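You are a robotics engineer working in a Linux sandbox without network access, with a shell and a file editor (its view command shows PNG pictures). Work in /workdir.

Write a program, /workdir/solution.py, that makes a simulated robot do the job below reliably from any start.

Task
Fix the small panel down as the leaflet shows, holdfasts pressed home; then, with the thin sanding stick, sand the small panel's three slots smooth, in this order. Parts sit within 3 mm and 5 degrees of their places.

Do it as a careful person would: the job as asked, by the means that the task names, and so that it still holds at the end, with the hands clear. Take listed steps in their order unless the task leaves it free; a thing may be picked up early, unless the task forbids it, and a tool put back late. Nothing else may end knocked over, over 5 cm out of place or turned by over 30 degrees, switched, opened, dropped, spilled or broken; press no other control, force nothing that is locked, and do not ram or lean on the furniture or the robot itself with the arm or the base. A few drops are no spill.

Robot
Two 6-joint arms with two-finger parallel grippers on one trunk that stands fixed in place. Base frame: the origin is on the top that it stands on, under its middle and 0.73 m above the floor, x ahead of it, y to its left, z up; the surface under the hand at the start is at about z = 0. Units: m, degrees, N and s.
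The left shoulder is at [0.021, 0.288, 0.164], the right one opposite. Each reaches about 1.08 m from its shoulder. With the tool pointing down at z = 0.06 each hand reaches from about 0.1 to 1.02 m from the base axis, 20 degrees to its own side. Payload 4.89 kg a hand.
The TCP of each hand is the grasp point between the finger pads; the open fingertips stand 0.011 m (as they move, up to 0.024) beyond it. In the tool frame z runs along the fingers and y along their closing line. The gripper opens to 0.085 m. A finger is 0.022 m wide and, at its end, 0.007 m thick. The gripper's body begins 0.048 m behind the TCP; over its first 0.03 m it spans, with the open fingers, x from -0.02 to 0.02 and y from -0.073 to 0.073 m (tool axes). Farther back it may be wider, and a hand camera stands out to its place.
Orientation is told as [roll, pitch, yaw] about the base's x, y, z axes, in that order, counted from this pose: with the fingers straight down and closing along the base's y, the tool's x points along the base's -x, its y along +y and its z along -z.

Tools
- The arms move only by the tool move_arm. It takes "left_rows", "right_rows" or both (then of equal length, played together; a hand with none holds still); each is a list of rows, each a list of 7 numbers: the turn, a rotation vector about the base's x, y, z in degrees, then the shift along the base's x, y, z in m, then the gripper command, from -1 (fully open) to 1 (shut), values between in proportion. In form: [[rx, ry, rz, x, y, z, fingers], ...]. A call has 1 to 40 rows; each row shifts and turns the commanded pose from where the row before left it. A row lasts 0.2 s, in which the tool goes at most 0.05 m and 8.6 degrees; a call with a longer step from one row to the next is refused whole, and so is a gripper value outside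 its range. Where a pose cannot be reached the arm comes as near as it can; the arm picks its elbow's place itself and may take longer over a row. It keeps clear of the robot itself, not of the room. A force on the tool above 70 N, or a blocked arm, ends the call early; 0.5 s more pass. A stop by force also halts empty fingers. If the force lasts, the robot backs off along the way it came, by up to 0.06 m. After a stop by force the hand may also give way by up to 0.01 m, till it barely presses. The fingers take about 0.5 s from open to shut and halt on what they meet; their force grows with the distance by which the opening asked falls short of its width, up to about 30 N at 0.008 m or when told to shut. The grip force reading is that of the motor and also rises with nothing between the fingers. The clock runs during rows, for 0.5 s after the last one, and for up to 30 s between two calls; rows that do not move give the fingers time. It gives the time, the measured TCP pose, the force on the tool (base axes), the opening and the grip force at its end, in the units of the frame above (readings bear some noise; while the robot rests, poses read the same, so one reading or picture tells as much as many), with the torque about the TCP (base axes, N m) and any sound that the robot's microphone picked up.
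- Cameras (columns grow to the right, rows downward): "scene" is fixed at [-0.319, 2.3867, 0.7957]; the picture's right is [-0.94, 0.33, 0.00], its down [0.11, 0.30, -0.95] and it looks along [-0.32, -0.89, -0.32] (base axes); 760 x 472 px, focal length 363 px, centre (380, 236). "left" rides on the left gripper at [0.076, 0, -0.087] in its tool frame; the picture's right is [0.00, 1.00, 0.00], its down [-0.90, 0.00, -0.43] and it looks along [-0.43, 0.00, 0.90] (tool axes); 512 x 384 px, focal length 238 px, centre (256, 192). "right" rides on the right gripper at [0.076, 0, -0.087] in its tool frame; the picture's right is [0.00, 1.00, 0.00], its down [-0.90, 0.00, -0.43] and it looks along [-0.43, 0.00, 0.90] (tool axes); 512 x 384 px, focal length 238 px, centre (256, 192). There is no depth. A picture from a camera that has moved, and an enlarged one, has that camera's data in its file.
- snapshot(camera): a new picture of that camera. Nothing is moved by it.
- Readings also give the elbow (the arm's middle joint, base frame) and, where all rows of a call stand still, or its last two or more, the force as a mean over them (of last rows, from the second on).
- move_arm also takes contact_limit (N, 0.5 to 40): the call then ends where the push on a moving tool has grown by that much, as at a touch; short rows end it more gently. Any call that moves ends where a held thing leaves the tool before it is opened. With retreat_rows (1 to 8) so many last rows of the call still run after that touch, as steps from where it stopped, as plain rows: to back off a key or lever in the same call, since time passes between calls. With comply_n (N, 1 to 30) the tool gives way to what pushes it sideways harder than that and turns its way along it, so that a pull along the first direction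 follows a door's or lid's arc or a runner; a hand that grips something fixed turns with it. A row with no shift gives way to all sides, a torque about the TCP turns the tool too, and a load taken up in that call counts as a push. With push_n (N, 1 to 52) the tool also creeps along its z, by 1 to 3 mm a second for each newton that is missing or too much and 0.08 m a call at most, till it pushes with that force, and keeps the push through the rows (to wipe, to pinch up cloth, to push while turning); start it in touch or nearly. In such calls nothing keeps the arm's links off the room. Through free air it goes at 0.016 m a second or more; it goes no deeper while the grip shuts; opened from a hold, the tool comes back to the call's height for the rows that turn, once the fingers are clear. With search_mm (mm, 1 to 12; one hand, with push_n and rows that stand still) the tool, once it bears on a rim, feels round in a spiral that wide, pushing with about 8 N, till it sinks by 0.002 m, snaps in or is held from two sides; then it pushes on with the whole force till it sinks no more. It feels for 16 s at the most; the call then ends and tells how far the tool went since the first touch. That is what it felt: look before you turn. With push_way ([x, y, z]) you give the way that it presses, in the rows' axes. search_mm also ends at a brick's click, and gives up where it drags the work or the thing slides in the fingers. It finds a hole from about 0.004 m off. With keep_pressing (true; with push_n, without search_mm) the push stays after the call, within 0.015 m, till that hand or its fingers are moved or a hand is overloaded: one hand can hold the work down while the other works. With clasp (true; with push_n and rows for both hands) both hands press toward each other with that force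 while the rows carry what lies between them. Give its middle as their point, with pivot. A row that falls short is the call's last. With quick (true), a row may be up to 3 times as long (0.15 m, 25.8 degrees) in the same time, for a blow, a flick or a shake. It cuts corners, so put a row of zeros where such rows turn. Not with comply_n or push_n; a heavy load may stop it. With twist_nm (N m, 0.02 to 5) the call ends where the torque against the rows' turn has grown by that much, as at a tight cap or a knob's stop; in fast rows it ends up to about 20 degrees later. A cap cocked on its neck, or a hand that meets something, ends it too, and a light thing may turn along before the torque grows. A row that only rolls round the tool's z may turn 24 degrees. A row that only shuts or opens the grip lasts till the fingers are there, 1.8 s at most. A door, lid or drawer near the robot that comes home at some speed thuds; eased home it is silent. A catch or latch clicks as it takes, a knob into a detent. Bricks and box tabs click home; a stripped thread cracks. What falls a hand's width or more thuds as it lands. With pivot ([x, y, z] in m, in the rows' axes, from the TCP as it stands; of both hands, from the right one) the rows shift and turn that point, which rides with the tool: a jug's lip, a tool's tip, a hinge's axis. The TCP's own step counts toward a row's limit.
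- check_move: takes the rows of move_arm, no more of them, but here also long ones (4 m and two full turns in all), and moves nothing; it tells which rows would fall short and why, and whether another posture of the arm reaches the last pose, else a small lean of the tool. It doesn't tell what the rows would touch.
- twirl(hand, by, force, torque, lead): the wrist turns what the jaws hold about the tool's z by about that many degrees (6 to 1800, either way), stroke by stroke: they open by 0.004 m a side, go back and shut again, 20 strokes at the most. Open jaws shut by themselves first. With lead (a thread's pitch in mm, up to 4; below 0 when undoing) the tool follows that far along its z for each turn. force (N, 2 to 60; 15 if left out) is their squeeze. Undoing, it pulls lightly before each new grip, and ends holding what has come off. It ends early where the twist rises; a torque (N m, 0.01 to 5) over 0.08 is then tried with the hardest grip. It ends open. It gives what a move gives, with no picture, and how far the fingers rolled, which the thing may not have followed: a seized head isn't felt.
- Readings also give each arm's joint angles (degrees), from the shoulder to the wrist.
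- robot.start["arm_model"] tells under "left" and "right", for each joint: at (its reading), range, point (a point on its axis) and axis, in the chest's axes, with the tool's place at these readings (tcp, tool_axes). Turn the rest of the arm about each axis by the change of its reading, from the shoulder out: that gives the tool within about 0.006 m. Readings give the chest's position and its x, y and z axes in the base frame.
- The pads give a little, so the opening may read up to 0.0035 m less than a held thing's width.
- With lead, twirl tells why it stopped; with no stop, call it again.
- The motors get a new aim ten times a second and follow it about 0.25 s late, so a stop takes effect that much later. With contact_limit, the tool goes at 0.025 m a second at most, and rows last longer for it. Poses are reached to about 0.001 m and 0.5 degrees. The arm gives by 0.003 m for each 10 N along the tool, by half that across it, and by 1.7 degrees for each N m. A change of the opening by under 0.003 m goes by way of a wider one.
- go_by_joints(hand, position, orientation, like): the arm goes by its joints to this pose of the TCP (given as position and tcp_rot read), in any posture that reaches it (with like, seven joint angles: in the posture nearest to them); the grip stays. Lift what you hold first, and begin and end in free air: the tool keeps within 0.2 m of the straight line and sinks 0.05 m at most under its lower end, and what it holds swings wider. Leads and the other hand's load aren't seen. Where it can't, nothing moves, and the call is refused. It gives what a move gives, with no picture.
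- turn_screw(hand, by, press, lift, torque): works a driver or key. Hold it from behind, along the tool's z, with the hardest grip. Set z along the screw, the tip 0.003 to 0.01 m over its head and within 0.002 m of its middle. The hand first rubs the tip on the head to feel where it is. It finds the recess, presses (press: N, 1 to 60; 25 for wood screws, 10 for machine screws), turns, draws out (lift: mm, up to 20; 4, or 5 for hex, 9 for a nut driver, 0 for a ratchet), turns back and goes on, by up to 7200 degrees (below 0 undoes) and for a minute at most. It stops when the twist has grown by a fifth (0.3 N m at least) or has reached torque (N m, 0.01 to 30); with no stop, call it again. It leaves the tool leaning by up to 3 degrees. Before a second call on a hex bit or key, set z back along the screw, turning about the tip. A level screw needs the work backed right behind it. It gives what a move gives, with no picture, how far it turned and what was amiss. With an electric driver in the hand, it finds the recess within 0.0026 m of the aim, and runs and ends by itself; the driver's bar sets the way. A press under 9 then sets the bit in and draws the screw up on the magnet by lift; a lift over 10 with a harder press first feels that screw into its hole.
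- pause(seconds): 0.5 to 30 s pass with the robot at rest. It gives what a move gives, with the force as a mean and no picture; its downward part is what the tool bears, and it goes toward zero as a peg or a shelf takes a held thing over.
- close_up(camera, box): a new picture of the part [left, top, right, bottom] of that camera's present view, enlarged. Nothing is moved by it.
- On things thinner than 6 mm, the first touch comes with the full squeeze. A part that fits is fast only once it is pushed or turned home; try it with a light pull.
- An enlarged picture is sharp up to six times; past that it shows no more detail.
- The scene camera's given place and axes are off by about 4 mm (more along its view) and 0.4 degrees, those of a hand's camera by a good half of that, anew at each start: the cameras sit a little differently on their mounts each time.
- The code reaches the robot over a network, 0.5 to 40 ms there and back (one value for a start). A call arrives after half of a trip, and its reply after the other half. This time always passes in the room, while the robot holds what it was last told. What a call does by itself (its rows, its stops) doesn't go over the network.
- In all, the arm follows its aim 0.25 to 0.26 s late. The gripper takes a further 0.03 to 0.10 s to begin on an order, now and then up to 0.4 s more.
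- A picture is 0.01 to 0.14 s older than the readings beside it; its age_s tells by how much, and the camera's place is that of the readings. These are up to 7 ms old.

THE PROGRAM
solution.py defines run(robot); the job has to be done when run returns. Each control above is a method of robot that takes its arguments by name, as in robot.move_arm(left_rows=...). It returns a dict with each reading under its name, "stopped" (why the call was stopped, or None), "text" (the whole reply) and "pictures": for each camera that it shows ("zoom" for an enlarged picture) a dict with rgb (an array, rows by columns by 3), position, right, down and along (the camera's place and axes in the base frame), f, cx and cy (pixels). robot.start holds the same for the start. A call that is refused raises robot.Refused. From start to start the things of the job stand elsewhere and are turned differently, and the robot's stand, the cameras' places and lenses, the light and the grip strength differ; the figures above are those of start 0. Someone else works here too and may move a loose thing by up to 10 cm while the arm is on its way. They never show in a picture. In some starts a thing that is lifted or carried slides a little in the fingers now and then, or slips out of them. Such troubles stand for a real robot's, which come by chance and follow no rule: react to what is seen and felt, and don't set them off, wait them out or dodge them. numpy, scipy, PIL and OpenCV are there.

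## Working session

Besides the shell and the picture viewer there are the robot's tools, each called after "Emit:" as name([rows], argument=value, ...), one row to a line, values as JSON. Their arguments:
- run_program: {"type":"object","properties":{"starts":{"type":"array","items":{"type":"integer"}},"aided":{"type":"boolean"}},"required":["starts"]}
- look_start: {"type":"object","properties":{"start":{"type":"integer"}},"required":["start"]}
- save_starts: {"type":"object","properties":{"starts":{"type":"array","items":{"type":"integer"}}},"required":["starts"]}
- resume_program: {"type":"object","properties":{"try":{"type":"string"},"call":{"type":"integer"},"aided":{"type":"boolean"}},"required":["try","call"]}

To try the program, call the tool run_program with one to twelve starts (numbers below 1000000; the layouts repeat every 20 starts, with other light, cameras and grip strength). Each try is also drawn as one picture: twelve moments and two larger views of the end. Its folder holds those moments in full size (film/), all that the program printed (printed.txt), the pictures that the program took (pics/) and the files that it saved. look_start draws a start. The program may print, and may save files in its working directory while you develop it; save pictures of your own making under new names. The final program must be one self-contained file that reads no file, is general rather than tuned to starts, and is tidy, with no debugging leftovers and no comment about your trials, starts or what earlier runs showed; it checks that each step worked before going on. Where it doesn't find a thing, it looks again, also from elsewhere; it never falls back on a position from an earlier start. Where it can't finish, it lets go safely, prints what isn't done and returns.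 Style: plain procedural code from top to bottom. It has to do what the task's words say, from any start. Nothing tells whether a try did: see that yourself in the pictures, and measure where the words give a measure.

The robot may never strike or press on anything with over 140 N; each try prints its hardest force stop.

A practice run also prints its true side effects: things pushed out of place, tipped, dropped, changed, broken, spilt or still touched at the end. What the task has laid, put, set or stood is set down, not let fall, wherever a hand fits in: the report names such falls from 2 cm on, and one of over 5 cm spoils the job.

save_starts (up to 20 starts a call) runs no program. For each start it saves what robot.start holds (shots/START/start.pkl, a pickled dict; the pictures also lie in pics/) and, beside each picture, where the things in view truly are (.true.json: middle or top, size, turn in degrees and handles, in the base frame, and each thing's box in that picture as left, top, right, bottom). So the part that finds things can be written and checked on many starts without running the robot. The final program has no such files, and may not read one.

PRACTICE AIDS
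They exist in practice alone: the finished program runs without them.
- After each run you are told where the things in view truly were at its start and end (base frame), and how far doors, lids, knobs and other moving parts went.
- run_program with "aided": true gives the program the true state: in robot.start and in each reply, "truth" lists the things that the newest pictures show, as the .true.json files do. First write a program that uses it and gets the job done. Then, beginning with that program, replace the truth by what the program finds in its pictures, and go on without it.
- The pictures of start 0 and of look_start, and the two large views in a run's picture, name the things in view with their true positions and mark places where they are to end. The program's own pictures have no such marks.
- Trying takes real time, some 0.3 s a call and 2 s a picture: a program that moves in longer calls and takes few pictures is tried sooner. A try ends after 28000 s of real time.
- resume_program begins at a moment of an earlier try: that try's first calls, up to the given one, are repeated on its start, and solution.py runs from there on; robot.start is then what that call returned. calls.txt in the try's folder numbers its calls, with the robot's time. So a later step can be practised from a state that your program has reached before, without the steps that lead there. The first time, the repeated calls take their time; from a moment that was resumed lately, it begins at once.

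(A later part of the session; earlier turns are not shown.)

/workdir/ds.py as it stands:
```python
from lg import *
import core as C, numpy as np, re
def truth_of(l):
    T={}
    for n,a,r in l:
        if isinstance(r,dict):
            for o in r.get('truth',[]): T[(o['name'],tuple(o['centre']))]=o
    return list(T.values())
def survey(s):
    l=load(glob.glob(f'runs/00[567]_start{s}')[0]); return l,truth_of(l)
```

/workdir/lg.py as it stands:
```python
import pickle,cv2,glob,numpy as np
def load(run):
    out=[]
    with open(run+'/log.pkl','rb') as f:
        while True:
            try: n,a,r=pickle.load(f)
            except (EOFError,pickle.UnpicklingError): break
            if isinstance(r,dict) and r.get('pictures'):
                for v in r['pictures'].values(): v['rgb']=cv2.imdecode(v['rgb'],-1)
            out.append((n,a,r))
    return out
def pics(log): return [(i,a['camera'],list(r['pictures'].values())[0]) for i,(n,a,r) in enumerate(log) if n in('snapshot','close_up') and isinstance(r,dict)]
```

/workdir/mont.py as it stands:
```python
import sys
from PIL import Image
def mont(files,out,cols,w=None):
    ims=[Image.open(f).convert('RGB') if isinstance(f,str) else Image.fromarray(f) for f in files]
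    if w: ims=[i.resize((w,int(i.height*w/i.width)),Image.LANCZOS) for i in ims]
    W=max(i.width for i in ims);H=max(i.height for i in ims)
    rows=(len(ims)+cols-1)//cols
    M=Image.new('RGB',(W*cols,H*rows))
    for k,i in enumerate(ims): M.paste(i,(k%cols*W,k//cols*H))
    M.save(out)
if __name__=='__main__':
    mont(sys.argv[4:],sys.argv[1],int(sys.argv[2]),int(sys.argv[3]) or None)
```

```bash
cd /workdir && cat src/5_handling.py
```

```text
# ---------------------------------------------------------------- choosing a grip

HOVER = 0.09
LIFT = {"block": 0.026, "panel": 0.026, "holdfast": 0.035, "stick": 0.055}
WIDTH = {"block": 0.056, "panel": 0.044, "holdfast": 0.013, "stick": 0.015}
# Holdfasts and the stick are used hanging from the fingers, held by the head.
HEAD_GRASP = {"holdfast": shift(-0.004, 0, 0.12) @ DOWN, "stick": shift(z=0.158) @ DOWN}
HEAD_OPENING = 0.036


def can_pass(kind, grasp):
    """Whether a hand with this grasp leaves the other room to take the thing by its head."""
    hands = [gripper_balls(0.03), gripper_balls(HEAD_OPENING)]
    for balls, pose in zip(hands, (grasp, HEAD_GRASP[kind])):
        balls[:, :3] = apply(pose, balls[:, :3])
    return min(gap(a[a[:, 3] > 0.01], b) for a, b in (hands, hands[::-1])) > 0.006 and gap(*hands) > 0.002


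def grasps(name):
    """Ways to hold a thing: tool pose in its frame, opening beforehand, and how awkward each is."""
    kind, pose = kind_of(name), S["things"][name]
    for flip, tilt in itertools.product((0, 180), (0, 15, -15, 30, -30, 45, -45, 58, -58)):
        hand = turn(z=flip) @ turn(y=tilt) @ DOWN
        corner = 0.011 * np.sin(np.radians(abs(tilt)))
        if kind == "block":
            for x, opening in itertools.product((0, 0.02, -0.02, 0.04, -0.04), (0.074, 0.064)):
                yield shift(x, 0, 0.047) @ hand, opening, abs(tilt) / 30 + abs(x) * 30 + (opening < 0.07)
        elif kind == "panel":
            for y in (-0.033, 0.033) if abs(tilt) <= 30 else ():
                yield shift(0, y, 0.003 + corner) @ hand @ shift(z=-fingertip(WIDTH[kind])), 0.054, abs(tilt) / 15
        elif upright(pose, 40):
            if abs(tilt) <= 15 and (kind == "stick" or flip == 0):
                yield HEAD_GRASP[kind] @ inverse(DOWN) @ hand, HEAD_OPENING, abs(tilt) / 5
        else:
            across = unit(np.cross(pose[2, :3], [0, 0, 1]))
            level = np.eye(4)
            level[:3, :3] = np.column_stack([[0, 0, 1], across, np.cross([0, 0, 1], across)])
            on_bench = apply(pose, SKIN[kind])[:, 2].max() < 0.028
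            offsets = (0, -0.006, 0.005, -0.014) + (-0.03, -0.045, -0.06) * int(on_bench and abs(tilt) <= 30)
            for off, opening, lean in itertools.product(offsets, (0.034, 0.023), (0, 10, -10)):
                tip = shift(z=BALANCE[kind] + off) @ level @ turn(x=lean) @ shift(z=corner - 0.0055 + abs(lean) / 5000)
                awkward = abs(tilt) / 15 + min(abs(off) * 200, 5.5) + (opening < 0.03) + abs(lean) / 4
                yield tip @ hand @ shift(z=-fingertip(WIDTH[kind])), opening, awkward


def off_balance(kind, grasp):
    """Whether a grasp is only good for sliding a thing, since it would swing down if lifted."""
    return kind in BALANCE and apply(grasp, (0, 0, 0.024))[2] < BALANCE[kind] - 0.024


def hover_over(pose):
    return pose @ shift(z=-HOVER)


def room_to_work(hand, name, pose, grasp, opening):
    """The room that an arm has to grip a thing of this pose, to get there and to lift it, with the other arm parked."""
    other = np.vstack(arm_balls(OTHER[hand], parking(OTHER[hand]), OPEN)[:2])
    room, there = np.inf, pose @ grasp
    for tool, load in ((there, None), (there @ shift(z=-HOVER / 3), None), (hover_over(there), None),
                       (shift(z=LIFT[kind_of(name)]) @ there, (name, inverse(grasp)))):
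        if room > 0:
            room = min(room, clearance(hand, tool, opening, S["things"] if load else [name], load, other))
    return room


def best_grasp(names, targets=(None,)):
    """The roomiest way to take one of the things so that the hand can also bring it to one of the targets:
    its score, and name, hand, grasp, opening and target (None if there is no way)."""
    best, best_score = None, -1.0
    options = [(awkward, name, grasp, opening) for name in names for grasp, opening, awkward in grasps(name)]
    for awkward, name, grasp, opening in sorted(options, key=lambda option: option[0]):
        if 0.02 - 0.004 * awkward < best_score:
            break
        kind, pose = kind_of(name), S["things"][name] @ grasp
        awkward += 2 * sum(np.less(apart(pose, failed), (0.012, 12)).all() for failed in S["failed grips"])
        for hand in HANDS:
            room_here = room_to_work(hand, name, S["things"][name], grasp, opening)
            for target in targets if room_here > 0.003 else ():
                room = room_here if target is None else min(room_here, room_to_work(hand, name, target, grasp, opening))
                reach = np.linalg.norm(pose[:3, 3] - S["shoulder"][hand])
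                strain = abs(wrist_roll(hand, pose)) / 1e5 + reach / 400 + max(reach - 0.68, 0) / 16
                regrip = kind in HEAD_GRASP and abs(grasp[2, 2]) < 0.9 and not can_pass(kind, grasp)
                score = min(room, 0.02) - 0.004 * (awkward + 2 * regrip) - strain
                if room > 0.003 and score > best_score:
                    best, best_score = (name, hand, grasp, opening, target), score
    log("grasp", best and (best[0], best[1], (S["things"][best[0]] @ best[2])[:3, 2], best[2][:3, 3], best[3]), round(best_score, 4))
    return best_score, best


# ---------------------------------------------------------------- taking and setting down

IN_HAND = (0.5, 6, 0.5, 0.008, 0.0005, 0.005)
BY_THE_SIDE = (5, 6, 0.7, 0.008, 0.0007, 0.004)
BY_THE_HEAD = (0.7, 6, 5, 0.005, 0.0005, 0.005)


def picture_of(hand, name):
    return look(hand, corners(name, S["things"][name], 0.02))


def check_place(name, pictures, give=None):
    """Measures a thing anew near where it was seen before."""
    known = S["things"][name]
    pose, share = fit(name, known, pictures, give) if give else refit(name, known, pictures)
    log("check", name, round(share, 2), difference(known, pose))
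    if share < SOUGHT[kind_of(name)][1] - 0.07:
        raise Trouble(f"the {kind_of(name)} is not where it was")
    S["things"][name] = pose
    return pose


def load_pose(hand):
    return tool_pose(hand) @ S["load"][hand][1]


def check_grip(hand):
    kind = kind_of(S["load"][hand][0])
    if grip_width(hand) < WIDTH[kind] - 0.005:
        raise Trouble(f"the {kind} has slipped out of the fingers")


def guarded(hand, goal, limit=6.0):
    """Goes straight towards the goal until something is touched. Tells how much of the way is left."""
    play(hand, line(tool_pose(hand), goal, 0.005), rest=2, contact_limit=limit)
    return apart(tool_pose(hand), goal)[0]


def straight(hand, goal):
    stopped = play(hand, line(tool_pose(hand), goal, 0.012), rest=2)["stopped"]
    if stopped:
        raise Trouble(f"the {hand} hand was stopped: {stopped}")


def squeeze(hand, name, pose):
    """Shuts the fingers on a thing that has this pose, and checks that they hold it."""
    width = set_opening(hand, 0.0)
    if not -0.005 < width - WIDTH[kind_of(name)] < 0.0045:
        raise Trouble(f"the fingers did not get hold of the {kind_of(name)}")
    S["load"][hand] = name, inverse(tool_pose(hand)) @ pose
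    S["things"].pop(name, None)


def measure_load(hand, give=IN_HAND):
    """Measures how a thing sits in the fingers: with the hand's own camera, a thin one with both cameras."""
    check_grip(hand)
    name, pose = S["load"][hand][0], load_pose(hand)
    pictures, pivot = [look(hand)], tool_pose(hand) @ shift(z=0.015)
    if kind_of(name) in HEAD_GRASP:
        pictures.append(look(OTHER[hand], corners(name, pose, 0.015)))
    fitted, share = fit(name, pose, pictures, give, pivot=pivot)
    for swing in (10, -10, 20, -20) if share < 0.65 else ():
        other = fit(name, pivot @ turn(y=swing) @ inverse(pivot) @ pose, pictures, give, pivot=pivot)
        fitted, share = other if other[1] > share + 0.1 else (fitted, share)
    log("in hand", name, round(share, 2), difference(pose, fitted))
    if share < 0.35:
        raise Trouble(f"the {kind_of(name)} does not sit in the fingers as it should")
    S["load"][hand] = name, inverse(tool_pose(hand)) @ fitted


def grip(name, hand, grasp, opening):
    """Goes over a thing, measures it from close by and grips it."""
    kind = kind_of(name)
    S["failed grips"].append(S["things"][name] @ grasp)  # until it has worked
    park(OTHER[hand])
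    S["opening"][hand] = OPEN
    hover = hover_over(S["things"][name] @ grasp)
    pictures = []
    if kind in HEAD_GRASP:
        lookout = max((shift(z=0.05) @ hover @ shift(y=side) for side in (-0.06, 0.06)), key=lambda pose: clearance(hand, pose, OPEN))
        travel(hand, lookout)
        pictures.append(picture_of(hand, name))
    travel(hand, hover)
    lies = kind in HEAD_GRASP and not upright(S["things"][name], 40)
    goal = check_place(name, pictures + [picture_of(hand, name)], (1.5, 1.5, 10, 0.02, 0.02, 0.002) if lies else None) @ grasp
    set_opening(hand, opening)
    settle(hand, hover_over(goal))
    deeper = 0.004 * lies  # a thin thing is gripped as deep as the fingers can go
    if guarded(hand, goal @ shift(z=deeper), 4.0) > deeper + 0.0035:
        raise Trouble(f"the fingers touched something on their way to the {kind}")
    settle(hand, tool_pose(hand) @ shift(z=-0.0012) if S["now"]["stopped"] else goal @ shift(z=deeper))
    share = fit(name, S["things"][name], [look(hand)], (1, 1, 3, 0.004, 0.004, 0.001), 0.004)[1]
    log("before closing", round(share, 2))
    if share < 0.35:
        raise Trouble(f"the {kind} is not between the fingers")
    squeeze(hand, name, S["things"][name])
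    S["failed grips"].pop()
    S["stick taken"] |= kind == "stick"


def within_bounds(x, y):
    """Whether a place is on the bench and in easy reach."""
    return 0.19 < x < 0.6 and abs(y - S["things"]["board"][1, 3]) < 0.52 and np.hypot(x - 0.06, abs(y) - 0.42) > 0.24


def slide_clear(hand):
    """Slides a gripped thing over the bench to where there is more room round its middle, and lets go."""
    (name, held), start = S["load"][hand], shift(z=0.0015) @ tool_pose(hand)

    def room(tool):
        points = apply(tool @ held, SKIN[kind_of(name)])
        return min(3 * room_around(np.column_stack([points, np.zeros(len(points))]), ()), clearance(hand, tool, 0.03))

    options = []
    for distance, bearing, angle in itertools.product((0.02, 0.04, 0.07, 0.1), np.arange(12) * np.pi / 6, (0, -25, 25)):
        goal = shift(*start[:3, 3] + [distance * np.cos(bearing), distance * np.sin(bearing), 0]) @ turn(z=angle) @ shift(*-start[:3, 3]) @ start
        middle = apply(goal @ held, (0, 0, BALANCE[kind_of(name)]))
        if within_bounds(*middle[:2]):
            headroom = room_around(chain(middle, middle + [0, 0, 0.25], np.linspace(0, 0.06, 6), 6), ())
            options.append((min(headroom, 0.05) - distance / 6 - abs(angle) / 5000, goal))
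    least = min(room(start) - 0.001, 0.01)
    for _, goal in sorted(options, key=lambda option: -option[0]):
        if all(room(tool) > least for tool in line(start, goal, 0.005)):
            log("slide", difference(start, goal))
            guarded(hand, goal, 4.0)
            guarded(hand, shift(z=-0.0015) @ tool_pose(hand), 4.0)
            break
    release(hand, 0.025)


def take(names, targets=(None,)):
    """Lifts one of these things, in a grip that serves for one of the targets. Gives hand, opening and target."""
    for _ in range(3):
        choice = best_grasp(names, targets)[1]
        if not choice:
            break
        name, hand, grasp, opening, target = choice
        grip(name, hand, grasp, opening)
        if off_balance(kind_of(name), grasp):
            slide_clear(hand)
            continue
        straight(hand, shift(z=LIFT[kind_of(name)]) @ tool_pose(hand))
        check_grip(hand)
        if kind_of(name) not in HEAD_GRASP:
            measure_load(hand)
        return hand, opening, target
    raise Trouble(f"there is no way to grip the {kind_of(names[0])}")


def release(hand, opening):
    """Opens the fingers and draws the hand back along them."""
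    if S["load"][hand]:
        S["things"][S["load"][hand][0]] = load_pose(hand)
    S["load"][hand] = None
    set_opening(hand, opening)
    straight(hand, hover_over(tool_pose(hand)))


def carry(hand, pose):
    travel(hand, pose @ inverse(S["load"][hand][1]))


def line_up(hand, pose):
    stopped = settle(hand, pose @ inverse(S["load"][hand][1]))["stopped"]
    if stopped:
        raise Trouble(f"the {hand} hand was stopped: {stopped}")


def height_over(hand, target):
    return load_pose(hand)[2, 3] - target[2, 3]


def lower(hand, target, height, limit=10.0):
    """Lets the load down onto its seat from some height above. Tells how far above it the load stays."""
    line_up(hand, shift(z=height) @ target)
    guarded(hand, shift(z=-height - 0.004) @ tool_pose(hand), limit)
    check_grip(hand)
    log("lowered", difference(target, load_pose(hand)))
    return height_over(hand, target)


def free_spot(hand):
    """The nearest pose at which the hand can lay its load on bare bench, with room all round."""
    name, held = S["load"][hand]
    kind, pose = kind_of(name), load_pose(hand)
    if kind not in HEAD_GRASP:
        rests = [np.eye(4)]
    elif by_the_head(hand):
        rests = [shift(z=0.007) @ turn(y=70) @ turn(z=angle) for angle in (0, 180)]
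    else:
        rests = [rest[0] @ turn(z=angle) for rest in lying(kind, 0) for angle in (0, 180)]
        rests = [min(rests, key=lambda rest: (rest @ inverse(held))[2, 2])]
    options = []
    for x, y, angle, rest in itertools.product(np.arange(0.2, 0.51, 0.04), np.arange(-0.48, 0.49, 0.04), range(0, 360, 30), rests):
        spot = shift(x, y) @ turn(z=angle) @ rest
        if within_bounds(x, y):
            options.append((apart(pose, spot) @ np.array([1, 0.001]), spot))
    options.sort(key=lambda option: option[0])
    for wanted in (0.06, 0.035, 0.015):
        for _, spot in options:
            points = apply(spot, SKIN[kind][::5]) * [1, 1, 0] + [0, 0, 0.01]
            if (room_around(np.column_stack([points, np.zeros(len(points))]), ()) > wanted
                    and room_to_work(hand, name, spot, inverse(held), WIDTH[kind] + 0.02) > wanted / 4):
                return spot
    raise Trouble(f"there is no room to lay the {kind} down")


def lay_down(hand):
    """Sets the load down on bare bench and lets go of it."""
    spot = free_spot(hand)
    log("lay down", spot[:3, 3])
    park(OTHER[hand])
    carry(hand, shift(z=0.06) @ spot)
    guarded(hand, shift(z=-0.07) @ tool_pose(hand))
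    check_grip(hand)
    release(hand, grip_width(hand) + 0.016)


# ---------------------------------------------------------------- from hand to hand

def by_the_head(hand):
    return S["load"][hand][1][2, 2] < -0.9


def meeting_place(giver):
    """A pose for the load at which the other hand can take it by its head: near, low and over bare bench."""
    kind, grasp, taker = kind_of(S["load"][giver][0]), inverse(S["load"][giver][1]), OTHER[giver]
    options = []
    for x, y, z, lean, spin in itertools.product((0.28, 0.35, 0.42), np.arange(-0.3, 0.31, 0.1), (0.15, 0.2, 0.26),
                                                 (0, 25, 50), range(0, 360, 30)):
        pose = shift(x, y, z) @ turn(x=-lean * SIDE[taker]) @ turn(z=spin) @ shift(z=-BALANCE[kind])
        giving = pose @ grasp
        if giving[1, 2] * SIDE[giver] < -0.3 and giving[2, 2] < 0.05:
            rolls = wrist_roll(giver, giving), wrist_roll(taker, pose @ HEAD_GRASP[kind]), wrist_roll(giver, tool_pose(giver))
            bare = min(room_around(np.array([[x, y, 0.02, 0]]), ()), 0.07)
            effort = (abs(rolls[0] - rolls[2]) + abs(rolls[1])) / 3000 + abs(giving[0, 2]) / 20 + abs(lean - 25) / 1000
            options.append((z + effort + apart(giving, tool_pose(giver))[0] / 10 - 2 * bare, pose))
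    for _, pose in sorted(options, key=lambda option: option[0]):
        ways = {giver: (pose @ grasp, WIDTH[kind]), taker: (pose @ HEAD_GRASP[kind], HEAD_OPENING)}
        balls = {hand: np.vstack(arm_balls(hand, *ways[hand])[:2]) for hand in HANDS}
        if all(clearance(hand, hover_over(ways[hand][0]), OPEN, other=balls[OTHER[hand]]) > 0.02
               and clearance(hand, *ways[hand], other=balls[OTHER[hand]][len(gripper_balls(OPEN)):]) > 0.015
               and clearance(hand, *ways[hand], load=S["load"][hand], other=MAST) > 0.03 for hand in HANDS):
            log("meeting", pose[:3, 3], pose[:3, 2], pose[:3, 0])
            return pose
    raise Trouble(f"there is no place to pass the {kind} from hand to hand")


def hand_over(giver):
    """Passes the load to the other hand, which takes it by its head. Gives that hand."""
    taker, name = OTHER[giver], S["load"][giver][0]
    kind = kind_of(name)
    carry(giver, meeting_place(giver))
    travel(taker, hover_over(load_pose(giver) @ HEAD_GRASP[kind]))
    measure_load(giver, BY_THE_SIDE)
    goal = load_pose(giver) @ HEAD_GRASP[kind]
    set_opening(taker, HEAD_OPENING)
    settle(taker, hover_over(goal))
    if guarded(taker, goal, 4.0) > 0.004:
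        straight(taker, hover_over(goal))
        raise Trouble(f"the fingers touched something on their way to the {kind}'s head")
    settle(taker, goal)
    squeeze(taker, name, load_pose(giver))
    S["load"][giver] = None
    release(giver, 0.05)
    set_opening(giver, OPEN)
    measure_load(taker, BY_THE_HEAD)
    park(giver)
    return taker


def take_by_the_head(names, targets=(None,)):
    """Takes up one of these holdfasts, or the stick, so that it hangs from the fingers. Gives the hand."""
    for _ in range(2):
        hand = take(names, targets if upright(S["things"][names[0]], 40) else (None,))[0]
        name, held = S["load"][hand]
        if by_the_head(hand):
            return hand
        if can_pass(kind_of(name), inverse(held)):
            return hand_over(hand)
        lay_down(hand)
    raise Trouble(f"the {kind_of(names[0])} cannot be passed from hand to hand")


def watch_load(hand):
    """Brings the other hand's camera to the side of a hanging load."""
    watch(OTHER[hand], apply(load_pose(hand), [[0, 0, 0], [0, 0, 0.08]]), side_views(OTHER[hand]))
```

```bash
cd /workdir && cat src/6_job.py; cat build.sh lv.sh dev/keep.py dev/rec.py
```

```text
# ---------------------------------------------------------------- fixing the panel down

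def move_aside(names):
    """Puts one of these things on a roomy part of the bench."""
    lay_down(take(names)[0])


def in_the_way(name, kind):
    """Whether a thing lies where a part of this kind has to come down."""
    points = apply(S["things"][name], SKIN[kind_of(name)])
    return over_board(name) and any(depth_outside(kind, apply(inverse(seat), points) * [1, 1, 0]).min() < 0.012
                                    for seat in free_seats(kind))


def hemmed_in(name, least):
    """Whether a holdfast that can be gripped now will be much harder to grip once the panel lies on its blocks."""
    known = S["things"]
    S["things"] = {other: pose for other, pose in known.items() if other in (name, "stick") or kind_of(other) not in WIDTH}
    S["things"].update({f"{kind} to be {k}": seat for kind in ("block", "panel", "holdfast") for k, seat in enumerate(seats(kind))})
    later = best_grasp([name])[0]
    S["things"] = known
    return later < 0.004 and best_grasp([name])[0] > max(later + 0.004, least)


def set_part(kind):
    """Puts a block on its pins, or the panel on the blocks."""
    names = [name for name in loose(kind) if over_board(name)] or loose(kind)
    if sum(over_board(name) for name in names) > 1 or not best_grasp(names, free_seats(kind))[1]:
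        return move_aside(names)
    hand, opening, target = take(names, free_seats(kind))
    name = S["load"][hand][0]
    carry(hand, shift(z=0.045) @ target)
    for _ in range(3):
        measure_load(hand)
        if lower(hand, target, 0.028) < 0.017:
            play(hand, [tool_pose(hand)], rest=6, push_n=15, push_way=[0, 0, -1])
        log("pushed", difference(target, load_pose(hand)))
        if height_over(hand, target) < 0.005:
            break
        straight(hand, shift(z=0.04 - height_over(hand, target)) @ tool_pose(hand))
    else:
        raise Trouble(f"the {kind} does not go down onto its seat")
    release(hand, opening)
    S["things"][name] = target
    set_opening(hand, OPEN)
    check_place(name, [picture_of(hand, name)])
    if not in_place(name):
        raise Trouble(f"the {kind} does not sit in its place")


def press_home(hand, name):
    """Presses on a holdfast's head with the shut fingertips, then tries it with a light pull."""
    pose = S["things"][name]
    top = shift(*apply(pose, (0, 0, SHANK_LENGTH + fingertip(0)))) @ turn(z=heading(pose)) @ DOWN
    set_opening(hand, 0.0)
    settle(hand, shift(z=0.012) @ top)
    if abs(guarded(hand, shift(z=-0.008) @ top, 4.0) - 0.008) > 0.005:
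        raise Trouble("the fingertips did not meet the holdfast's head")
    play(hand, [tool_pose(hand)], rest=9, push_n=30)
    straight(hand, shift(z=0.015) @ tool_pose(hand))
    set_opening(hand, HEAD_OPENING)
    guarded(hand, pose @ HEAD_GRASP["holdfast"])
    set_opening(hand, 0.0)
    fast = guarded(hand, shift(z=0.007) @ tool_pose(hand), 6.0) > 0.004
    if not fast:
        guarded(hand, shift(z=-0.01) @ tool_pose(hand), 10.0)
    release(hand, HEAD_OPENING)
    return fast


def fasten(name, hand=None):
    """Presses home a holdfast that stands in its hole."""
    pose = S["things"][name]
    if not hand:
        hand = best_grasp([name])[1][1]
        park(OTHER[hand])
        travel(hand, hover_over(pose @ HEAD_GRASP["holdfast"]))
        watch(OTHER[hand], apply(pose, [[0, 0, 0.05], [0, 0, 0.12]]), side_views(OTHER[hand]))
    check_place(name, [picture_of(either, name) for either in HANDS])
    if not (press_home(hand, name) or press_home(hand, name)):
        raise Trouble("the holdfast does not hold fast")
    check_place(name, [picture_of(either, name) for either in HANDS])
    log("seated", [difference(seat, S["things"][name]) for seat in seats("holdfast") if apart(seat, S["things"][name])[0] < 0.05])
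    if not in_place(name):
        raise Trouble("the holdfast does not sit in its place")
    S["fast"].add(name)


def set_holdfast():
    """Takes a holdfast up, stands it in its hole with the pad on the panel, and presses it home."""
    hand = take_by_the_head([name for name in loose("holdfast") if over_board(name)] or loose("holdfast"))
    name = S["load"][hand][0]
    target = max(free_seats("holdfast"), key=lambda pose: SIDE[hand] * pose[1, 3])
    carry(hand, shift(z=0.085) @ target)
    straight(hand, shift(z=-0.05) @ tool_pose(hand))
    watch_load(hand)
    for _ in range(3):
        measure_load(hand, BY_THE_HEAD)
        line_up(hand, shift(z=0.03) @ target)
        measure_load(hand, BY_THE_HEAD)
        if lower(hand, target, 0.028) < 0.01:
            break
        straight(hand, shift(z=0.035 - height_over(hand, target)) @ tool_pose(hand))
    else:
        raise Trouble("the holdfast does not go into its hole")
    release(hand, HEAD_OPENING)
    fasten(name, hand)


# ---------------------------------------------------------------- sanding

RUB = 4.0  # push on a wall, N
STROKE = (-0.041, -0.007)  # lowest and highest place of the stick's tip, from the panel's underside
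WANDER = 0.036  # how far the stick goes towards each end of a slot


def panel_frame():
    """The panel's pose, turned so that its axes run like the board's."""
    pose = S["things"]["panel"]
    return pose if pose[:3, 0] @ work_frame()[:3, 0] > 0 else pose @ turn(z=180)


def rub_wall(hand, slot, side):
    """Rubs a wall with strokes along the stick, wandering from end to end and dwelling at the ends."""
    panel = panel_frame()
    push = {"push_n": RUB, "push_way": [*map(float, side * panel[:3, 1])]}
    for passes, way in enumerate((1, -1, 1)):
        here = apply(inverse(panel) @ load_pose(hand), (0, 0, 0.04)) - (0, 0, 0.04)
        across = here[1] if passes else slot + side * (SLOT_HALF_WIDTH - PAPER_RADIUS)
        heights = np.resize([STROKE[0], np.mean(STROKE), STROKE[1], np.mean(STROKE)], 40)
        places = [(-way * WANDER * np.cos(angle), across, z) for angle, z in zip(np.linspace(0, np.pi, 40), heights)]
        poses = [shift(*panel[:3, :3] @ (place - here)) @ tool_pose(hand) for place in places]
        if not passes:
            straight(hand, poses[0])
            play(hand, [tool_pose(hand)], rest=5, **push)
            poses = [shift(*difference(poses[0], tool_pose(hand))[1]) @ pose for pose in poses]
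        stopped = play(hand, poses, **push)["stopped"]
        check_grip(hand)
        beyond = side * (apply(inverse(panel) @ load_pose(hand), (0, 0, 0.04))[1] - slot)
        log("rubbed", slot, side, round(beyond, 4), S["now"][hand + "_wrist_torque"])
        if stopped or not 0 < beyond < 0.014:
            raise Trouble(f"the stick did not run along the wall: {stopped or 'it was not felt where it should be'}")


def put_stick_back(hand):
    """Stands the stick in its hole in the tool stand."""
    park(OTHER[hand])
    homes = [stick_home(S["things"]["stand"]) @ turn(z=angle) for angle in (0, 180, 90, 270)]
    rooms = [min(room_to_work(hand, "stick", home, inverse(S["load"][hand][1]), HEAD_OPENING), 0.02) for home in homes]
    spin = inverse(homes[0]) @ homes[np.argmax(rooms)]
    carry(hand, shift(z=0.065) @ homes[0] @ spin)
    watch_load(hand)
    for _ in range(3):
        home = stick_home(check_place("stand", [picture_of(either, "stand") for either in HANDS])) @ spin
        measure_load(hand, BY_THE_HEAD)
        line_up(hand, shift(z=0.048) @ home)
        measure_load(hand, BY_THE_HEAD)
        if lower(hand, home, 0.048, 4.0) > 0.03:
            play(hand, [tool_pose(hand)], rest=3, push_n=8, search_mm=4)
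            log("searched", difference(home, load_pose(hand)))
        if height_over(hand, home) < 0.008:
            break
        straight(hand, shift(z=0.06 - height_over(hand, home)) @ tool_pose(hand))
    else:
        raise Trouble("the stick does not go into its stand")
    release(hand, HEAD_OPENING)
    S["things"]["stick"] = home
    check_place("stick", [picture_of(either, "stick") for either in HANDS])


def stick_at_home():
    return apart(S["things"]["stick"], stick_home(S["things"]["stand"]))[0] < 0.006 and upright(S["things"]["stick"], 6)


def sand():
    """Takes the stick, sands the walls that are rough, and puts the stick back."""
    ways = [panel_frame() @ shift(z=PANEL_HEIGHT + 0.018) @ turn(z=angle) for angle in (0, 180)]
    hand = take_by_the_head(["stick"], ways)
    grasp = inverse(S["load"][hand][1])
    way = max(ways, key=lambda pose: min(room_to_work(hand, "stick", pose, grasp, 0.015), 0.03) - abs(wrist_roll(hand, pose @ grasp)) / 1e5)
    watching = False
    for slot in sorted({slot for slot, _ in S["rough"]}, key=lambda slot: SIDE[hand] * slot):
        above = shift(*(slot * panel_frame()[:3, 1])) @ way
        inside = shift(z=STROKE[0] - PANEL_HEIGHT - 0.018) @ above
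        if watching:
            straight(hand, above @ inverse(S["load"][hand][1]))
        else:
            carry(hand, above)
            watch_load(hand)
            watching = True
        measure_load(hand, BY_THE_HEAD)
        line_up(hand, above)
        if guarded(hand, inside @ inverse(S["load"][hand][1]), 4.0) > 0.004:
            raise Trouble("the stick did not go into the slot")
        for side in (-1, 1):
            if (slot, side) in S["rough"]:
                rub_wall(hand, slot, side)
                S["rough"].remove((slot, side))
        straight(hand, inside @ inverse(S["load"][hand][1]))
        straight(hand, above @ inverse(S["load"][hand][1]))
    put_stick_back(hand)


def fibres(picture, slot, side):
    """The share of a wall that raised fibres cover. They show as small light specks."""
    xs, zs = np.meshgrid(np.arange(-0.045, 0.045, 0.00025), np.arange(0, PANEL_HEIGHT, 0.00025))
    wall = apply(panel_frame(), np.dstack([xs, np.full_like(xs, slot + side * SLOT_HALF_WIDTH), zs]))
    brightness = cv2.GaussianBlur(sample(picture["log"], project(picture, wall)).mean(2), (0, 0), 1)
    specks = cv2.morphologyEx(brightness, cv2.MORPH_TOPHAT, np.ones((11, 11))) > 0.15
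    return specks[(abs(xs) < 0.04) & (abs(zs - PANEL_HEIGHT / 2) < 0.0065)].mean()


def inspect():
    """Looks at all six walls from close by and notes those that are still rough."""
    rough = []
    for hand in HANDS:
        side = -SIDE[hand]
        park(OTHER[hand])
        walls = {slot: apply(panel_frame(), box((-0.05, 0.05), (slot + side * SLOT_HALF_WIDTH,), (0, PANEL_HEIGHT))) for slot in SLOTS}
        watch(hand, apply(panel_frame(), [[0, slot, PANEL_HEIGHT + 0.003] for slot in SLOTS]),
              [(distance, 90 * SIDE[hand] + yaw, 35) for distance in (0.3, 0.36, 0.44) for yaw in (0, -15, 15)])
        check_place("panel", [picture_of(hand, "panel")])
        shares = {slot: fibres(look(hand, walls[slot]), slot, side) for slot in SLOTS}
        log("fibres", side, shares)
        rough += [(slot, side) for slot in SLOTS if shares[slot] > 0.002]
    S["inspections"] += 1
    S["rough"], S["smooth"] = rough * (S["inspections"] < 3), not rough


# ---------------------------------------------------------------- the job

def next_step():
    """The step that is due, given where things are: function and arguments. None when the job is done."""
    for kind in ("block", "panel"):
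        if loose(kind):
            others = [name for other in WIDTH if other != kind for name in (named if other == "panel" else loose)(other)]
            first = ([name for name in others if in_the_way(name, kind)]
                     or [name for name in loose("holdfast") if hemmed_in(name, 0.004 if kind == "block" else -1)])
            return (move_aside, first) if first else (set_part, kind)
    for name in named("holdfast"):
        if in_place(name) and name not in S["fast"]:
            return fasten, name
    if loose("holdfast"):
        return (set_holdfast,)
    if S["rough"] or not stick_at_home():
        return (sand,)
    return None if S["smooth"] or S["inspections"] >= 3 else (inspect,)


def free_hands():
    """Takes both hands up and away from what they are near, and sets down what they hold."""
    for hand in HANDS:
        if S["load"][hand] and grip_width(hand) < 0.006:
            S["load"][hand] = None
        if not S["load"][hand]:
            if tool_pose(hand)[2, 3] < 0.26:
                set_opening(hand, min(max(grip_width(hand) + 0.01, 0.025), OPEN))
                guarded(hand, hover_over(tool_pose(hand)), 15.0)
            set_opening(hand, OPEN)
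    for hand in HANDS:
        if S["load"][hand]:
            if clearance(hand, tool_pose(hand), grip_width(hand), load=S["load"][hand], other=MAST) < 0.01:
                guarded(hand, shift(z=0.07) @ tool_pose(hand), 15.0)
            lay_down(hand)


def work():
    """Does step after step until the job is done."""
    for _ in range(20):
        step = next_step()
        log("STEP", step and (step[0].__name__, step[1:]))
        if not step:
            return
        step[0](*step[1:])
    raise Trouble("the steps do not lead to the end")


def run(robot):
    begin(robot)
    for _ in range(12):
        try:
            free_hands()
            survey()
            work()
            for hand in HANDS:
                park(hand)
            print("The panel is fixed down, its slots are smooth and the stick is back in its stand.")
            return
        except Trouble as why:
            print(f"Trying again, because {why}.")
            log("TROUBLE", why)
    print("Not done.")
#!/bin/bash
# usage: build.sh [dev tail files...]   (no tails: final program, log lines stripped)
cd /workdir; cat src/*.py > core.py
if [ $# -eq 0 ]; then grep -v '^ *log(' core.py > solution.py; else cat core.py "$@" > solution.py; fi
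echo 'log = lambda *a: None' >> core.py
python3 -c "import solution"
#!/bin/bash
# lv.sh run_start from [to] [all]: log view without plain moves
f=$(ls -d /workdir/runs/$1* | head -1)/dev.txt
awk -F'[][]' -v a=$2 -v b=${3:-99999} '{if ($0 ~ /^\[[0-9]+\]/) n=$2} n>=a && n<=b' $f | if [ -z "$4" ]; then grep -v "guess\|\] travel\|confirm\|\] things" | grep -v "^.[0-9]*.  *\(left\|right\) [0-9]* {.*} .*w [0-9.]* *$"; else cat; fi | sed 's/array//g;s/np.float64//g;s/; the commanded pose[^'"'"']*//;s/the force on the tool changed by as much as was asked/contact/;s/  */ /g;s/[()]//g' | cut -c1-220

import pickle
def keep(tag):
    pickle.dump({k: v for k, v in S.items() if k not in ('robot', 'now')}, open(tag + '.pkl', 'wb')); log('KEPT', tag)


import pickle as _pk, time as _time, traceback as _tb
class _Rec:
    def __init__(s, robot):
        s.r = robot; s.start = robot.start; s.Refused = robot.Refused; s.f = open('log.pkl', 'wb'); s.n = 0
        s.put('start', {}, robot.start)
    def put(s, name, a, r):
        r = dict(r) if isinstance(r, dict) else r
        if isinstance(r, dict) and r.get('pictures'):
            r['pictures'] = {k: dict(v, rgb=cv2.imencode('.png', v['rgb'])[1]) for k, v in r['pictures'].items()}
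        if name in ('snapshot', 'close_up') and isinstance(r, dict): r['S'] = {k: v for k, v in S.items() if k not in ('robot', 'now')}
        _pk.dump((name, a, r), s.f); s.f.flush()
    def __getattr__(s, name):
        def f(**a):
            s.n += 1
            try: r = getattr(s.r, name)(**a)
            except s.r.Refused as e:
                s.put(name, a, 'REFUSED ' + str(e)); raise
            s.put(name, a, r); return r
        return f
_logf = []
def log(*a):
    if not _logf: _logf.append(open('dev.txt', 'w'))
    np.set_printoptions(precision=4, suppress=True, linewidth=200)
    print('[%s]' % getattr(S.get('robot'), 'n', ''), *a, file=_logf[0], flush=True)
_run = run
def run(robot):
    try: _run(_Rec(robot))
    except Exception:
        log(_tb.format_exc()); print('CRASH', _tb.format_exc()[-300:])
```

```bash
cd /workdir && ./lv.sh 017_start4 40 200 | head -120
```

```text
[49] board [ 0.3353 -0.0028 0.025 ] 0.01942499124233612 0.9658086822896658 [[ 0.1522, 0.0622, -0.2799], [-0.0016, 0.0032, 0.001 ], [ 0.2203, -0.0047, -0.0898], [ 0. , 0.0014, -0.0002]]
[49] STEP 'move_aside', ['holdfast'],
[49] grasp 'holdfast', 'right', [-0.0014, 0.0076, -1. ], [-0.001, 0.019, 0.072], 0.034 0.0109
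[57] check holdfast 0.86 [-0.249 , -0.0576, 0.0637], [-0.0001, 0.0006, 0. ]
[65] before closing 0.85
[67] lay down [ 0.3 -0.22 0.008]
[70] right 17 {'contact_limit': 6.0} [ 0.3701 -0.2201 0.025 ] F [ 0.3 -0.6 -0.6] w 0.0135 ["stopped in row 14 right hand: contact's line, as far along as the tool got"]
[72] grasp 'holdfast 2', 'right', [-0.0003, 0.003 , -1. ], [-0.0014, 0.0189, 0.072 ], 0.034 0.0186
[72] grasp 'holdfast', 'right', [ 0.0019, 0.1736, -0.9848], [-0.0038, 0.0206, 0.072 ], 0.034 -0.0026
[72] grasp 'holdfast', 'right', [ 0.0014, -0. , -1. ], [-0.0001, 0.019 , 0.072 ], 0.034 0.0117
[72] STEP 'move_aside', ['holdfast'],
[72] grasp 'holdfast', 'right', [ 0.0014, -0. , -1. ], [-0.0001, 0.019 , 0.072 ], 0.034 0.0117
[78] check holdfast 0.89 [-1.6188, 0.5013, 0.2493], [ 0.0003, 0.0003, -0.0003]
[84] right 21 {'contact_limit': 4.0} [ 0.3713 -0.218 0.0238] F [ 0.1 -0.1 0. ] w 0.0342 ["stopped in row 21 right hand: contact's line, as far along as the tool got"]
[86] before closing 0.86
[88] lay down [ 0.3 -0.22 0.008]
[91] right 17 {'contact_limit': 6.0} [ 0.3726 -0.22 0.0249] F [ 0. -0.3 -0.9] w 0.0135 ["stopped in row 14 right hand: contact's line, as far along as the tool got"]
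[93] grasp 'holdfast 2', 'right', [-0.0003, 0.003 , -1. ], [-0.0014, 0.0189, 0.072 ], 0.034 0.0186
[93] grasp 'holdfast', 'right', [-0.0007, 0.1736, -0.9848], [-0.0037, 0.0207, 0.072 ], 0.034 -0.0018
[93] grasp 'holdfast', 'right', [-0.0005, -0. , -1. ], [-0.0001, 0.019 , 0.072 ], 0.034 0.0108
[93] STEP 'move_aside', ['holdfast'],
[93] grasp 'holdfast', 'right', [-0.0005, -0. , -1. ], [-0.0001, 0.019 , 0.072 ], 0.034 0.0108
[99] check holdfast 0.9 [-1.9061, 0.4379, 0.1434], [0.0001, 0.0004, 0.0008]
[110] before closing 0.88
[112] lay down [ 0.3 -0.22 0.008]
[115] right 17 {'contact_limit': 6.0} [ 0.3709 -0.2183 0.0246] F [-0.3 0.5 -1.6] w 0.0135 ["stopped in row 14 right hand: contact's line, as far along as the tool got"]
[117] grasp 'holdfast 2', 'right', [-0.0003, 0.003 , -1. ], [-0.0014, 0.0189, 0.072 ], 0.034 0.0186
[117] grasp 'holdfast', 'right', [ 0.0007, 0.1736, -0.9848], [-0.0037, 0.0207, 0.072 ], 0.034 -0.0035
[117] grasp 'holdfast', 'right', [ 0.0004, -0. , -1. ], [-0.0001, 0.019 , 0.072 ], 0.034 0.0108
[117] STEP 'move_aside', ['holdfast'],
[117] grasp 'holdfast', 'right', [ 0.0004, -0. , -1. ], [-0.0001, 0.019 , 0.072 ], 0.034 0.0108
[123] check holdfast 0.88 [-1.5086, 0.7065, -0.0274], [-0.0005, 0.0001, 0.0012]
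[129] right 21 {'contact_limit': 4.0} [ 0.3722 -0.2164 0.0238] F [-0.2 -1.2 1. ] w 0.0344 ["stopped in row 21 right hand: contact's line, as far along as the tool got"]
[131] before closing 0.84
[133] lay down [ 0.3 -0.22 0.008]
[136] right 17 {'contact_limit': 6.0} [ 0.3741 -0.2186 0.0247] F [-0.4 -0.2 -1. ] w 0.0135 ["stopped in row 15 right hand: contact's line, as far along as the tool got"]
[138] grasp 'holdfast 2', 'right', [-0.0003, 0.003 , -1. ], [-0.0014, 0.0189, 0.072 ], 0.034 0.0186
[138] grasp 'holdfast', 'right', [-0.0012, 0.1737, -0.9848], [-0.0036, 0.0207, 0.072 ], 0.034 -0.0024
[138] grasp 'holdfast', 'right', [-0.0016, 0. , -1. ], [0. , 0.019, 0.072], 0.034 0.0109
[138] STEP 'move_aside', ['holdfast'],
[138] grasp 'holdfast', 'right', [-0.0016, 0. , -1. ], [0. , 0.019, 0.072], 0.034 0.0109
[144] check holdfast 0.87 [-1.79 , 0.577 , 0.2071], [0.0003, 0.0011, 0.0012]
[155] before closing 0.87
[157] lay down [ 0.318 -0.2327 0.008 ]
[160] right 17 {'contact_limit': 6.0} [ 0.38 -0.2678 0.025 ] F [ 0.7 0.3 -1.5] w 0.0137 ["stopped in row 14 right hand: contact's line, as far along as the tool got"]
[162] grasp 'holdfast 2', 'right', [-0.0003, 0.003 , -1. ], [-0.0014, 0.0189, 0.072 ], 0.034 0.0186
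[162] grasp 'holdfast', 'right', [ 0.0019, -0.0011, -1. ], [-0.0001, 0.019 , 0.072 ], 0.034 0.0187
[162] STEP 'set_part', 'block',
[162] grasp 'block', 'right', [ 0., -0., -1.], [-0.04 , 0. , 0.047], 0.074 0.0134
[162] grasp 'block', 'right', [ 0., -0., -1.], [-0.04 , 0. , 0.047], 0.074 0.0134
[165] check block 0.91 [ 0.0001, 0.0003, -0.0563], [ 0.0002, 0.0005, -0. ]
[176] before closing 0.94
[179] in hand block 0.9 [ 0.317 , -0.4117, 0.0294], [ 0.0002, -0.0001, -0.0005]
[182] in hand block 0.91 [ 0.543 , -0.2773, 0.1114], [0.0004, 0.0004, 0.0001]
[186] right 9 {'contact_limit': 10.0} [0.2755 0.1058 0.0711] F [-0.5 0.6 -2.7] w 0.0561 ["stopped in row 9 right hand: contact's line, as far along as the tool got"]
[186] lowered [ 0.1013, -0.0823, -0.1641], [-0.0005, -0.0007, -0.0002]
[187] pushed [ 0.1009, -0.1823, -0.164 ], [-0.0004, -0.0006, -0.0002]
[191] check block 0.93 [ 0.0003, -0.0003, -0.2085], [-0.0002, -0.0006, -0. ]
[191] grasp 'holdfast 2', 'right', [-0.0003, 0.003 , -1. ], [-0.0014, 0.0189, 0.072 ], 0.034 0.0186
[191] grasp 'holdfast', 'right', [ 0.0019, -0.0011, -1. ], [-0.0001, 0.019 , 0.072 ], 0.034 0.0187
[191] STEP 'set_part', 'block',
[191] grasp 'block 2', 'right', [-0.2585, 0.0129, -0.9659], [0. , 0. , 0.047], 0.074 0.0158
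[191] grasp 'block 2', 'right', [-0.2585, 0.0129, -0.9659], [0. , 0. , 0.047], 0.074 0.0158
[194] check block 2 0.8 [ 0.0002, -0.0006, -0.1416], [-0.0003, 0.0005, -0. ]
```

```bash
cd /workdir && cat off.py sh.py; ls; ls runs | tail -20
```

```text
from lg import *
import core as C, numpy as np, time
from ds import truth_of
from core import S
np.set_printoptions(precision=4,suppress=True,linewidth=200)
def init(l):
    st=l[0][2]
    S.update(now=st,things={},opening={h:C.OPEN for h in C.HANDS},mount={h:np.eye(4) for h in C.HANDS})
    S["shoulder"]={h:np.add(st["arm_model"][h]["point"][0],st["chest position"]) for h in C.HANDS}
def prepared(l,only=None):
    out={}
    for i,(n,a,r) in enumerate(l):
        if not isinstance(r,dict): continue
        if 'left_position' in r: S['now']=r
        if n in('snapshot','close_up') and (only is None or i in only):
            raw=list(r['pictures'].values())[0]; p=C.prepare(a['camera'],raw); p['rgb']=raw['rgb']; p['tool']={h:C.tool_pose(h) for h in C.HANDS}; out[i]=p
    return out
def draw(p,items,k=2,reach=0.0025,mask=True):
    im=p['rgb'].copy()
    if mask: im[p['free']<0.99]=(im[p['free']<0.99]*0.7+[0,0,70]).astype(np.uint8)
    im=cv2.resize(im,None,fx=k,fy=k,interpolation=cv2.INTER_CUBIC)
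    for kind,pose in items:
        pts,n,e,cl,sc=C.find_edges(kind,pose,p,reach)
        if not len(pts): continue
        uv=C.project(p,C.apply(pose,pts))
        for a,b,c in zip(uv,e,cl):
            a=tuple(np.rint((a+.5)*k-.5).astype(int)); b=tuple(np.rint((b+.5)*k-.5).astype(int))
            if c: cv2.line(im,a,b,(255,255,0),1)
            cv2.circle(im,a,1,(0,255,0) if c else (255,0,0),-1)
    return im
def survey(s):
    l=load(glob.glob(f'runs/00[567]_start{s}')[0]); init(l); return list(prepared(l).values()),truth_of(l)
def mounts_from(run):
    import re
    t=[x for x in open(run+'/dev.txt') if '] board' in x][0]
    a=[np.array(eval(m)) for m in re.findall(r'array\((\[[^]]*\])\)',t)]
    S['mount']={h:C.shift(*a[2*k+1])@C.turn(*a[2*k]) for k,h in enumerate(C.HANDS)}
def at(l,i,*more):
    """state as of picture call i; gives prepared pictures"""
    if 'S' in l[i][2]: S.update(pickle.loads(pickle.dumps(l[i][2]['S'])))
    return list(prepared(l[:max((i,)+more)+1],{i,*more}).values())
import sys
from lg import *
from mont import mont
# usage: sh.py run cols width idx...  (idx: call numbers, or -n for last n pictures)
l=load(sys.argv[1]); P=pics(l); a=sys.argv[4:]
sel=P[int(a[0]):] if a[0][0]=='-' else [p for p in P if str(p[0]) in a]
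print([(p[0],p[1]) for p in sel]); mont([p[2]['rgb'] for p in sel],'v/a.png',int(sys.argv[2]),int(sys.argv[3]) or None)
base.py
build.sh
core.py
dbg.py
dev
ds.py
fake.py
lg.py
lv.sh
mont.py
o1.txt
o2.txt
obs.pkl
off.py
pics
plan.py
pm.py
rect.py
runs
sh.py
shots
solution.py
src
src_old1
start0
state.sh
sub.py
t10.py
t2.py
t3.py
t4.py
t5.py
t6.py
t7.py
t8.py
t9.py
v
006_start8
006_start9
007_start14
007_start15
007_start16
007_start17
007_start18
007_start19
008_start0
009_start0
010_start0
011_start0
012_start0
013_start0
014_start0
015_start0
016_start0
017_start1
017_start2
017_start4
```

```bash
cd /workdir && grep -n "search_mm\|searched\|lowered\|check stand\|in hand stick" runs/017_start4/dev.txt | sed 's/array//g;s/np.float64//g;s/  */ /g' | cut -c1-420 | tail -42; echo; grep -n "search_mm\|searched" runs/017_start[12]/dev.txt | cut -c1-500
```

```text
236:[186] lowered (([ 0.1013, -0.0823, -0.1641]), ([-0.0005, -0.0007, -0.0002]))
273:[216] lowered (([ 0.5326, -0.2281, -0.1166]), ([ 0.0005, 0.0004, -0.0002]))
307:[243] lowered (([ 0.2869, -0.1474, 0.155 ]), ([-0.0002, -0.0007, 0.0015]))
369:[304] lowered (([-0.5682, -0.0251, -0.2498]), ([ 0.0002, -0.0019, 0.0003]))
447:[383] lowered (([-0.1206, -0.1314, -0.3604]), ([ 0.0008, -0.0011, 0.0007]))
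494:[430] in hand stick 0.59 (([-0.2652, 0.2112, 0.2461]), ([-0.001 , -0.0005, 0.0017]))
519:[450] in hand stick 0.62 (([-0.1746, 0.097 , -0.4988]), ([ 0.0002, -0.0003, -0.0001]))
544:[470] in hand stick 0.62 (([-0.1066, 0.2399, 1.8932]), ([-0.0004, -0.0001, -0.001 ]))
575:[495] check stand 0.5 (([ 0.0008, -0.0002, 0.968 ]), ([-0.0004, -0.0002, -0. ]))
576:[497] in hand stick 0.6 (([-0.4893, -0.339 , 1.1868]), ([ 0.0005, -0.0003, -0.0009]))
581:[503] in hand stick 0.6 (([-0.6196, 0.0094, 1.6373]), ([ 0. , -0.0012, -0.0006]))
587:[508] lowered (([0.1597, 0.0916, 0.2169]), ([-0.0015, 0.0007, 0.0418]))
588:[509] right 4 {'push_n': 8, 'search_mm': 4} [ 0.5536 -0.2555 0.207 ] F [0.6 0. 9. ] w 0.0144 ['the right tool went since the first touch: [-0.0004, -0.001, -0.0017]']
589:[509] searched (([ 0.5415, -0.2456, 0.5146]), ([-0.0007, 0.0009, 0.0402]))
591:[512] check stand 0.49 (([ 0.0011, -0.0005, -0.2202]), ([ 0.0014, 0.0039, -0. ]))
592:[514] in hand stick 0.59 (([-0.1213, -0.3375, 0.7056]), ([ 0.0009, -0.0002, 0.0017]))
597:[520] in hand stick 0.61 (([-0.3005, -0.0226, 2.5035]), ([-0.0003, -0.0001, -0.0003]))
601:[523] lowered (([-0.1002, -0.1464, 0.0439]), ([ 0.0009, -0.0012, 0.0415]))
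602:[524] right 4 {'push_n': 8, 'search_mm': 4} [ 0.5576 -0.2533 0.2052] F [1. 0.8 6.6] w 0.0144 ['the right tool went since the first touch: [0.0001, -0.0004, -0.0016]']
603:[524] searched (([ 0.2328, -0.0107, -1.059 ]), ([ 0.0008, -0.0006, 0.0398]))
605:[527] check stand 0.47 (([ 0.0011, -0.0005, -0.0738]), ([ 0.0002, 0. , -0. ]))
606:[529] in hand stick 0.63 (([-0.7304, -0.9265, 1.7149]), ([ 0.0024, -0.0016, 0.0025]))
611:[535] in hand stick 0.6 (([-0.1483, -0.0197, 1.6128]), ([-0.0001, 0.0001, -0.0005]))
617:[540] lowered (([-0.0551, 0.2187, -0.2548]), ([-0.0008, 0.0003, 0.0421]))
618:[541] right 4 {'push_n': 8, 'search_mm': 4} [ 0.5569 -0.2532 0.2039] F [0.2 0.9 6.8] w 0.0144 ['the right tool went since the first touch: [-0.0002, -0.0006, -0.0015]']
619:[541] searched (([ 0.2814, -0.1638, -0.1731]), ([0.0001, 0.0006, 0.0406]))
757:[681] in hand stick 0.64 (([-0.0451, -3.9024, -9.3617]), ([-0.0017, -0.0005, -0.0014]))
769:[694] in hand stick 0.76 (([ 0.7318, 0.0763, -1.8274]), ([0.0005, 0.0003, 0.0023]))
777:[702] check stand 0.46 (([ 0.0012, -0.0003, 0.5183]), ([ 0.0009, 0.003 , -0. ]))
778:[704] in hand stick 0.69 (([ 0.8413, 1.4538, 14.9646]), ([-0.0007, 0.0014, 0.001 ]))
783:[710] in hand stick 0.77 (([-0.483 , -0.0338, 6.5438]), ([-0.0001, -0.0006, 0.0002]))
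787:[713] lowered (([-0.2135, 0.0182, -0.122 ]), ([-0.0004, -0.001 , 0.043 ]))
788:[714] left 4 {'push_n': 8, 'search_mm': 4} [ 0.5544 -0.2546 0.1638] F [1.6 0.3 1.2] w 0.0179 ['the left tool went since the first touch: [-0.0015, -0.0028, -0.042]', 'stopped in row 4 (left hand): it sank and bears again, or is held from two sides; the commanded pose is now the measured one']
789:[714] searched (([-0.2914, -0.1915, -0.1217]), ([-0.0014, -0.0042, 0.0008]))

runs/017_start1/dev.txt:444:[387]     right 4 {'push_n': 8, 'search_mm': 4} [ 0.4896 -0.1419  0.1798] F [2.3 1.6 8.6] w 0.0152 ['the right tool went since the first touch: [-0.0009, 0.0007, -0.0015]']
runs/017_start1/dev.txt:445:[387] searched (array([-0.0533, -0.4859,  0.1187]), array([ 0.0013,  0.0008, -0.0038]))
```

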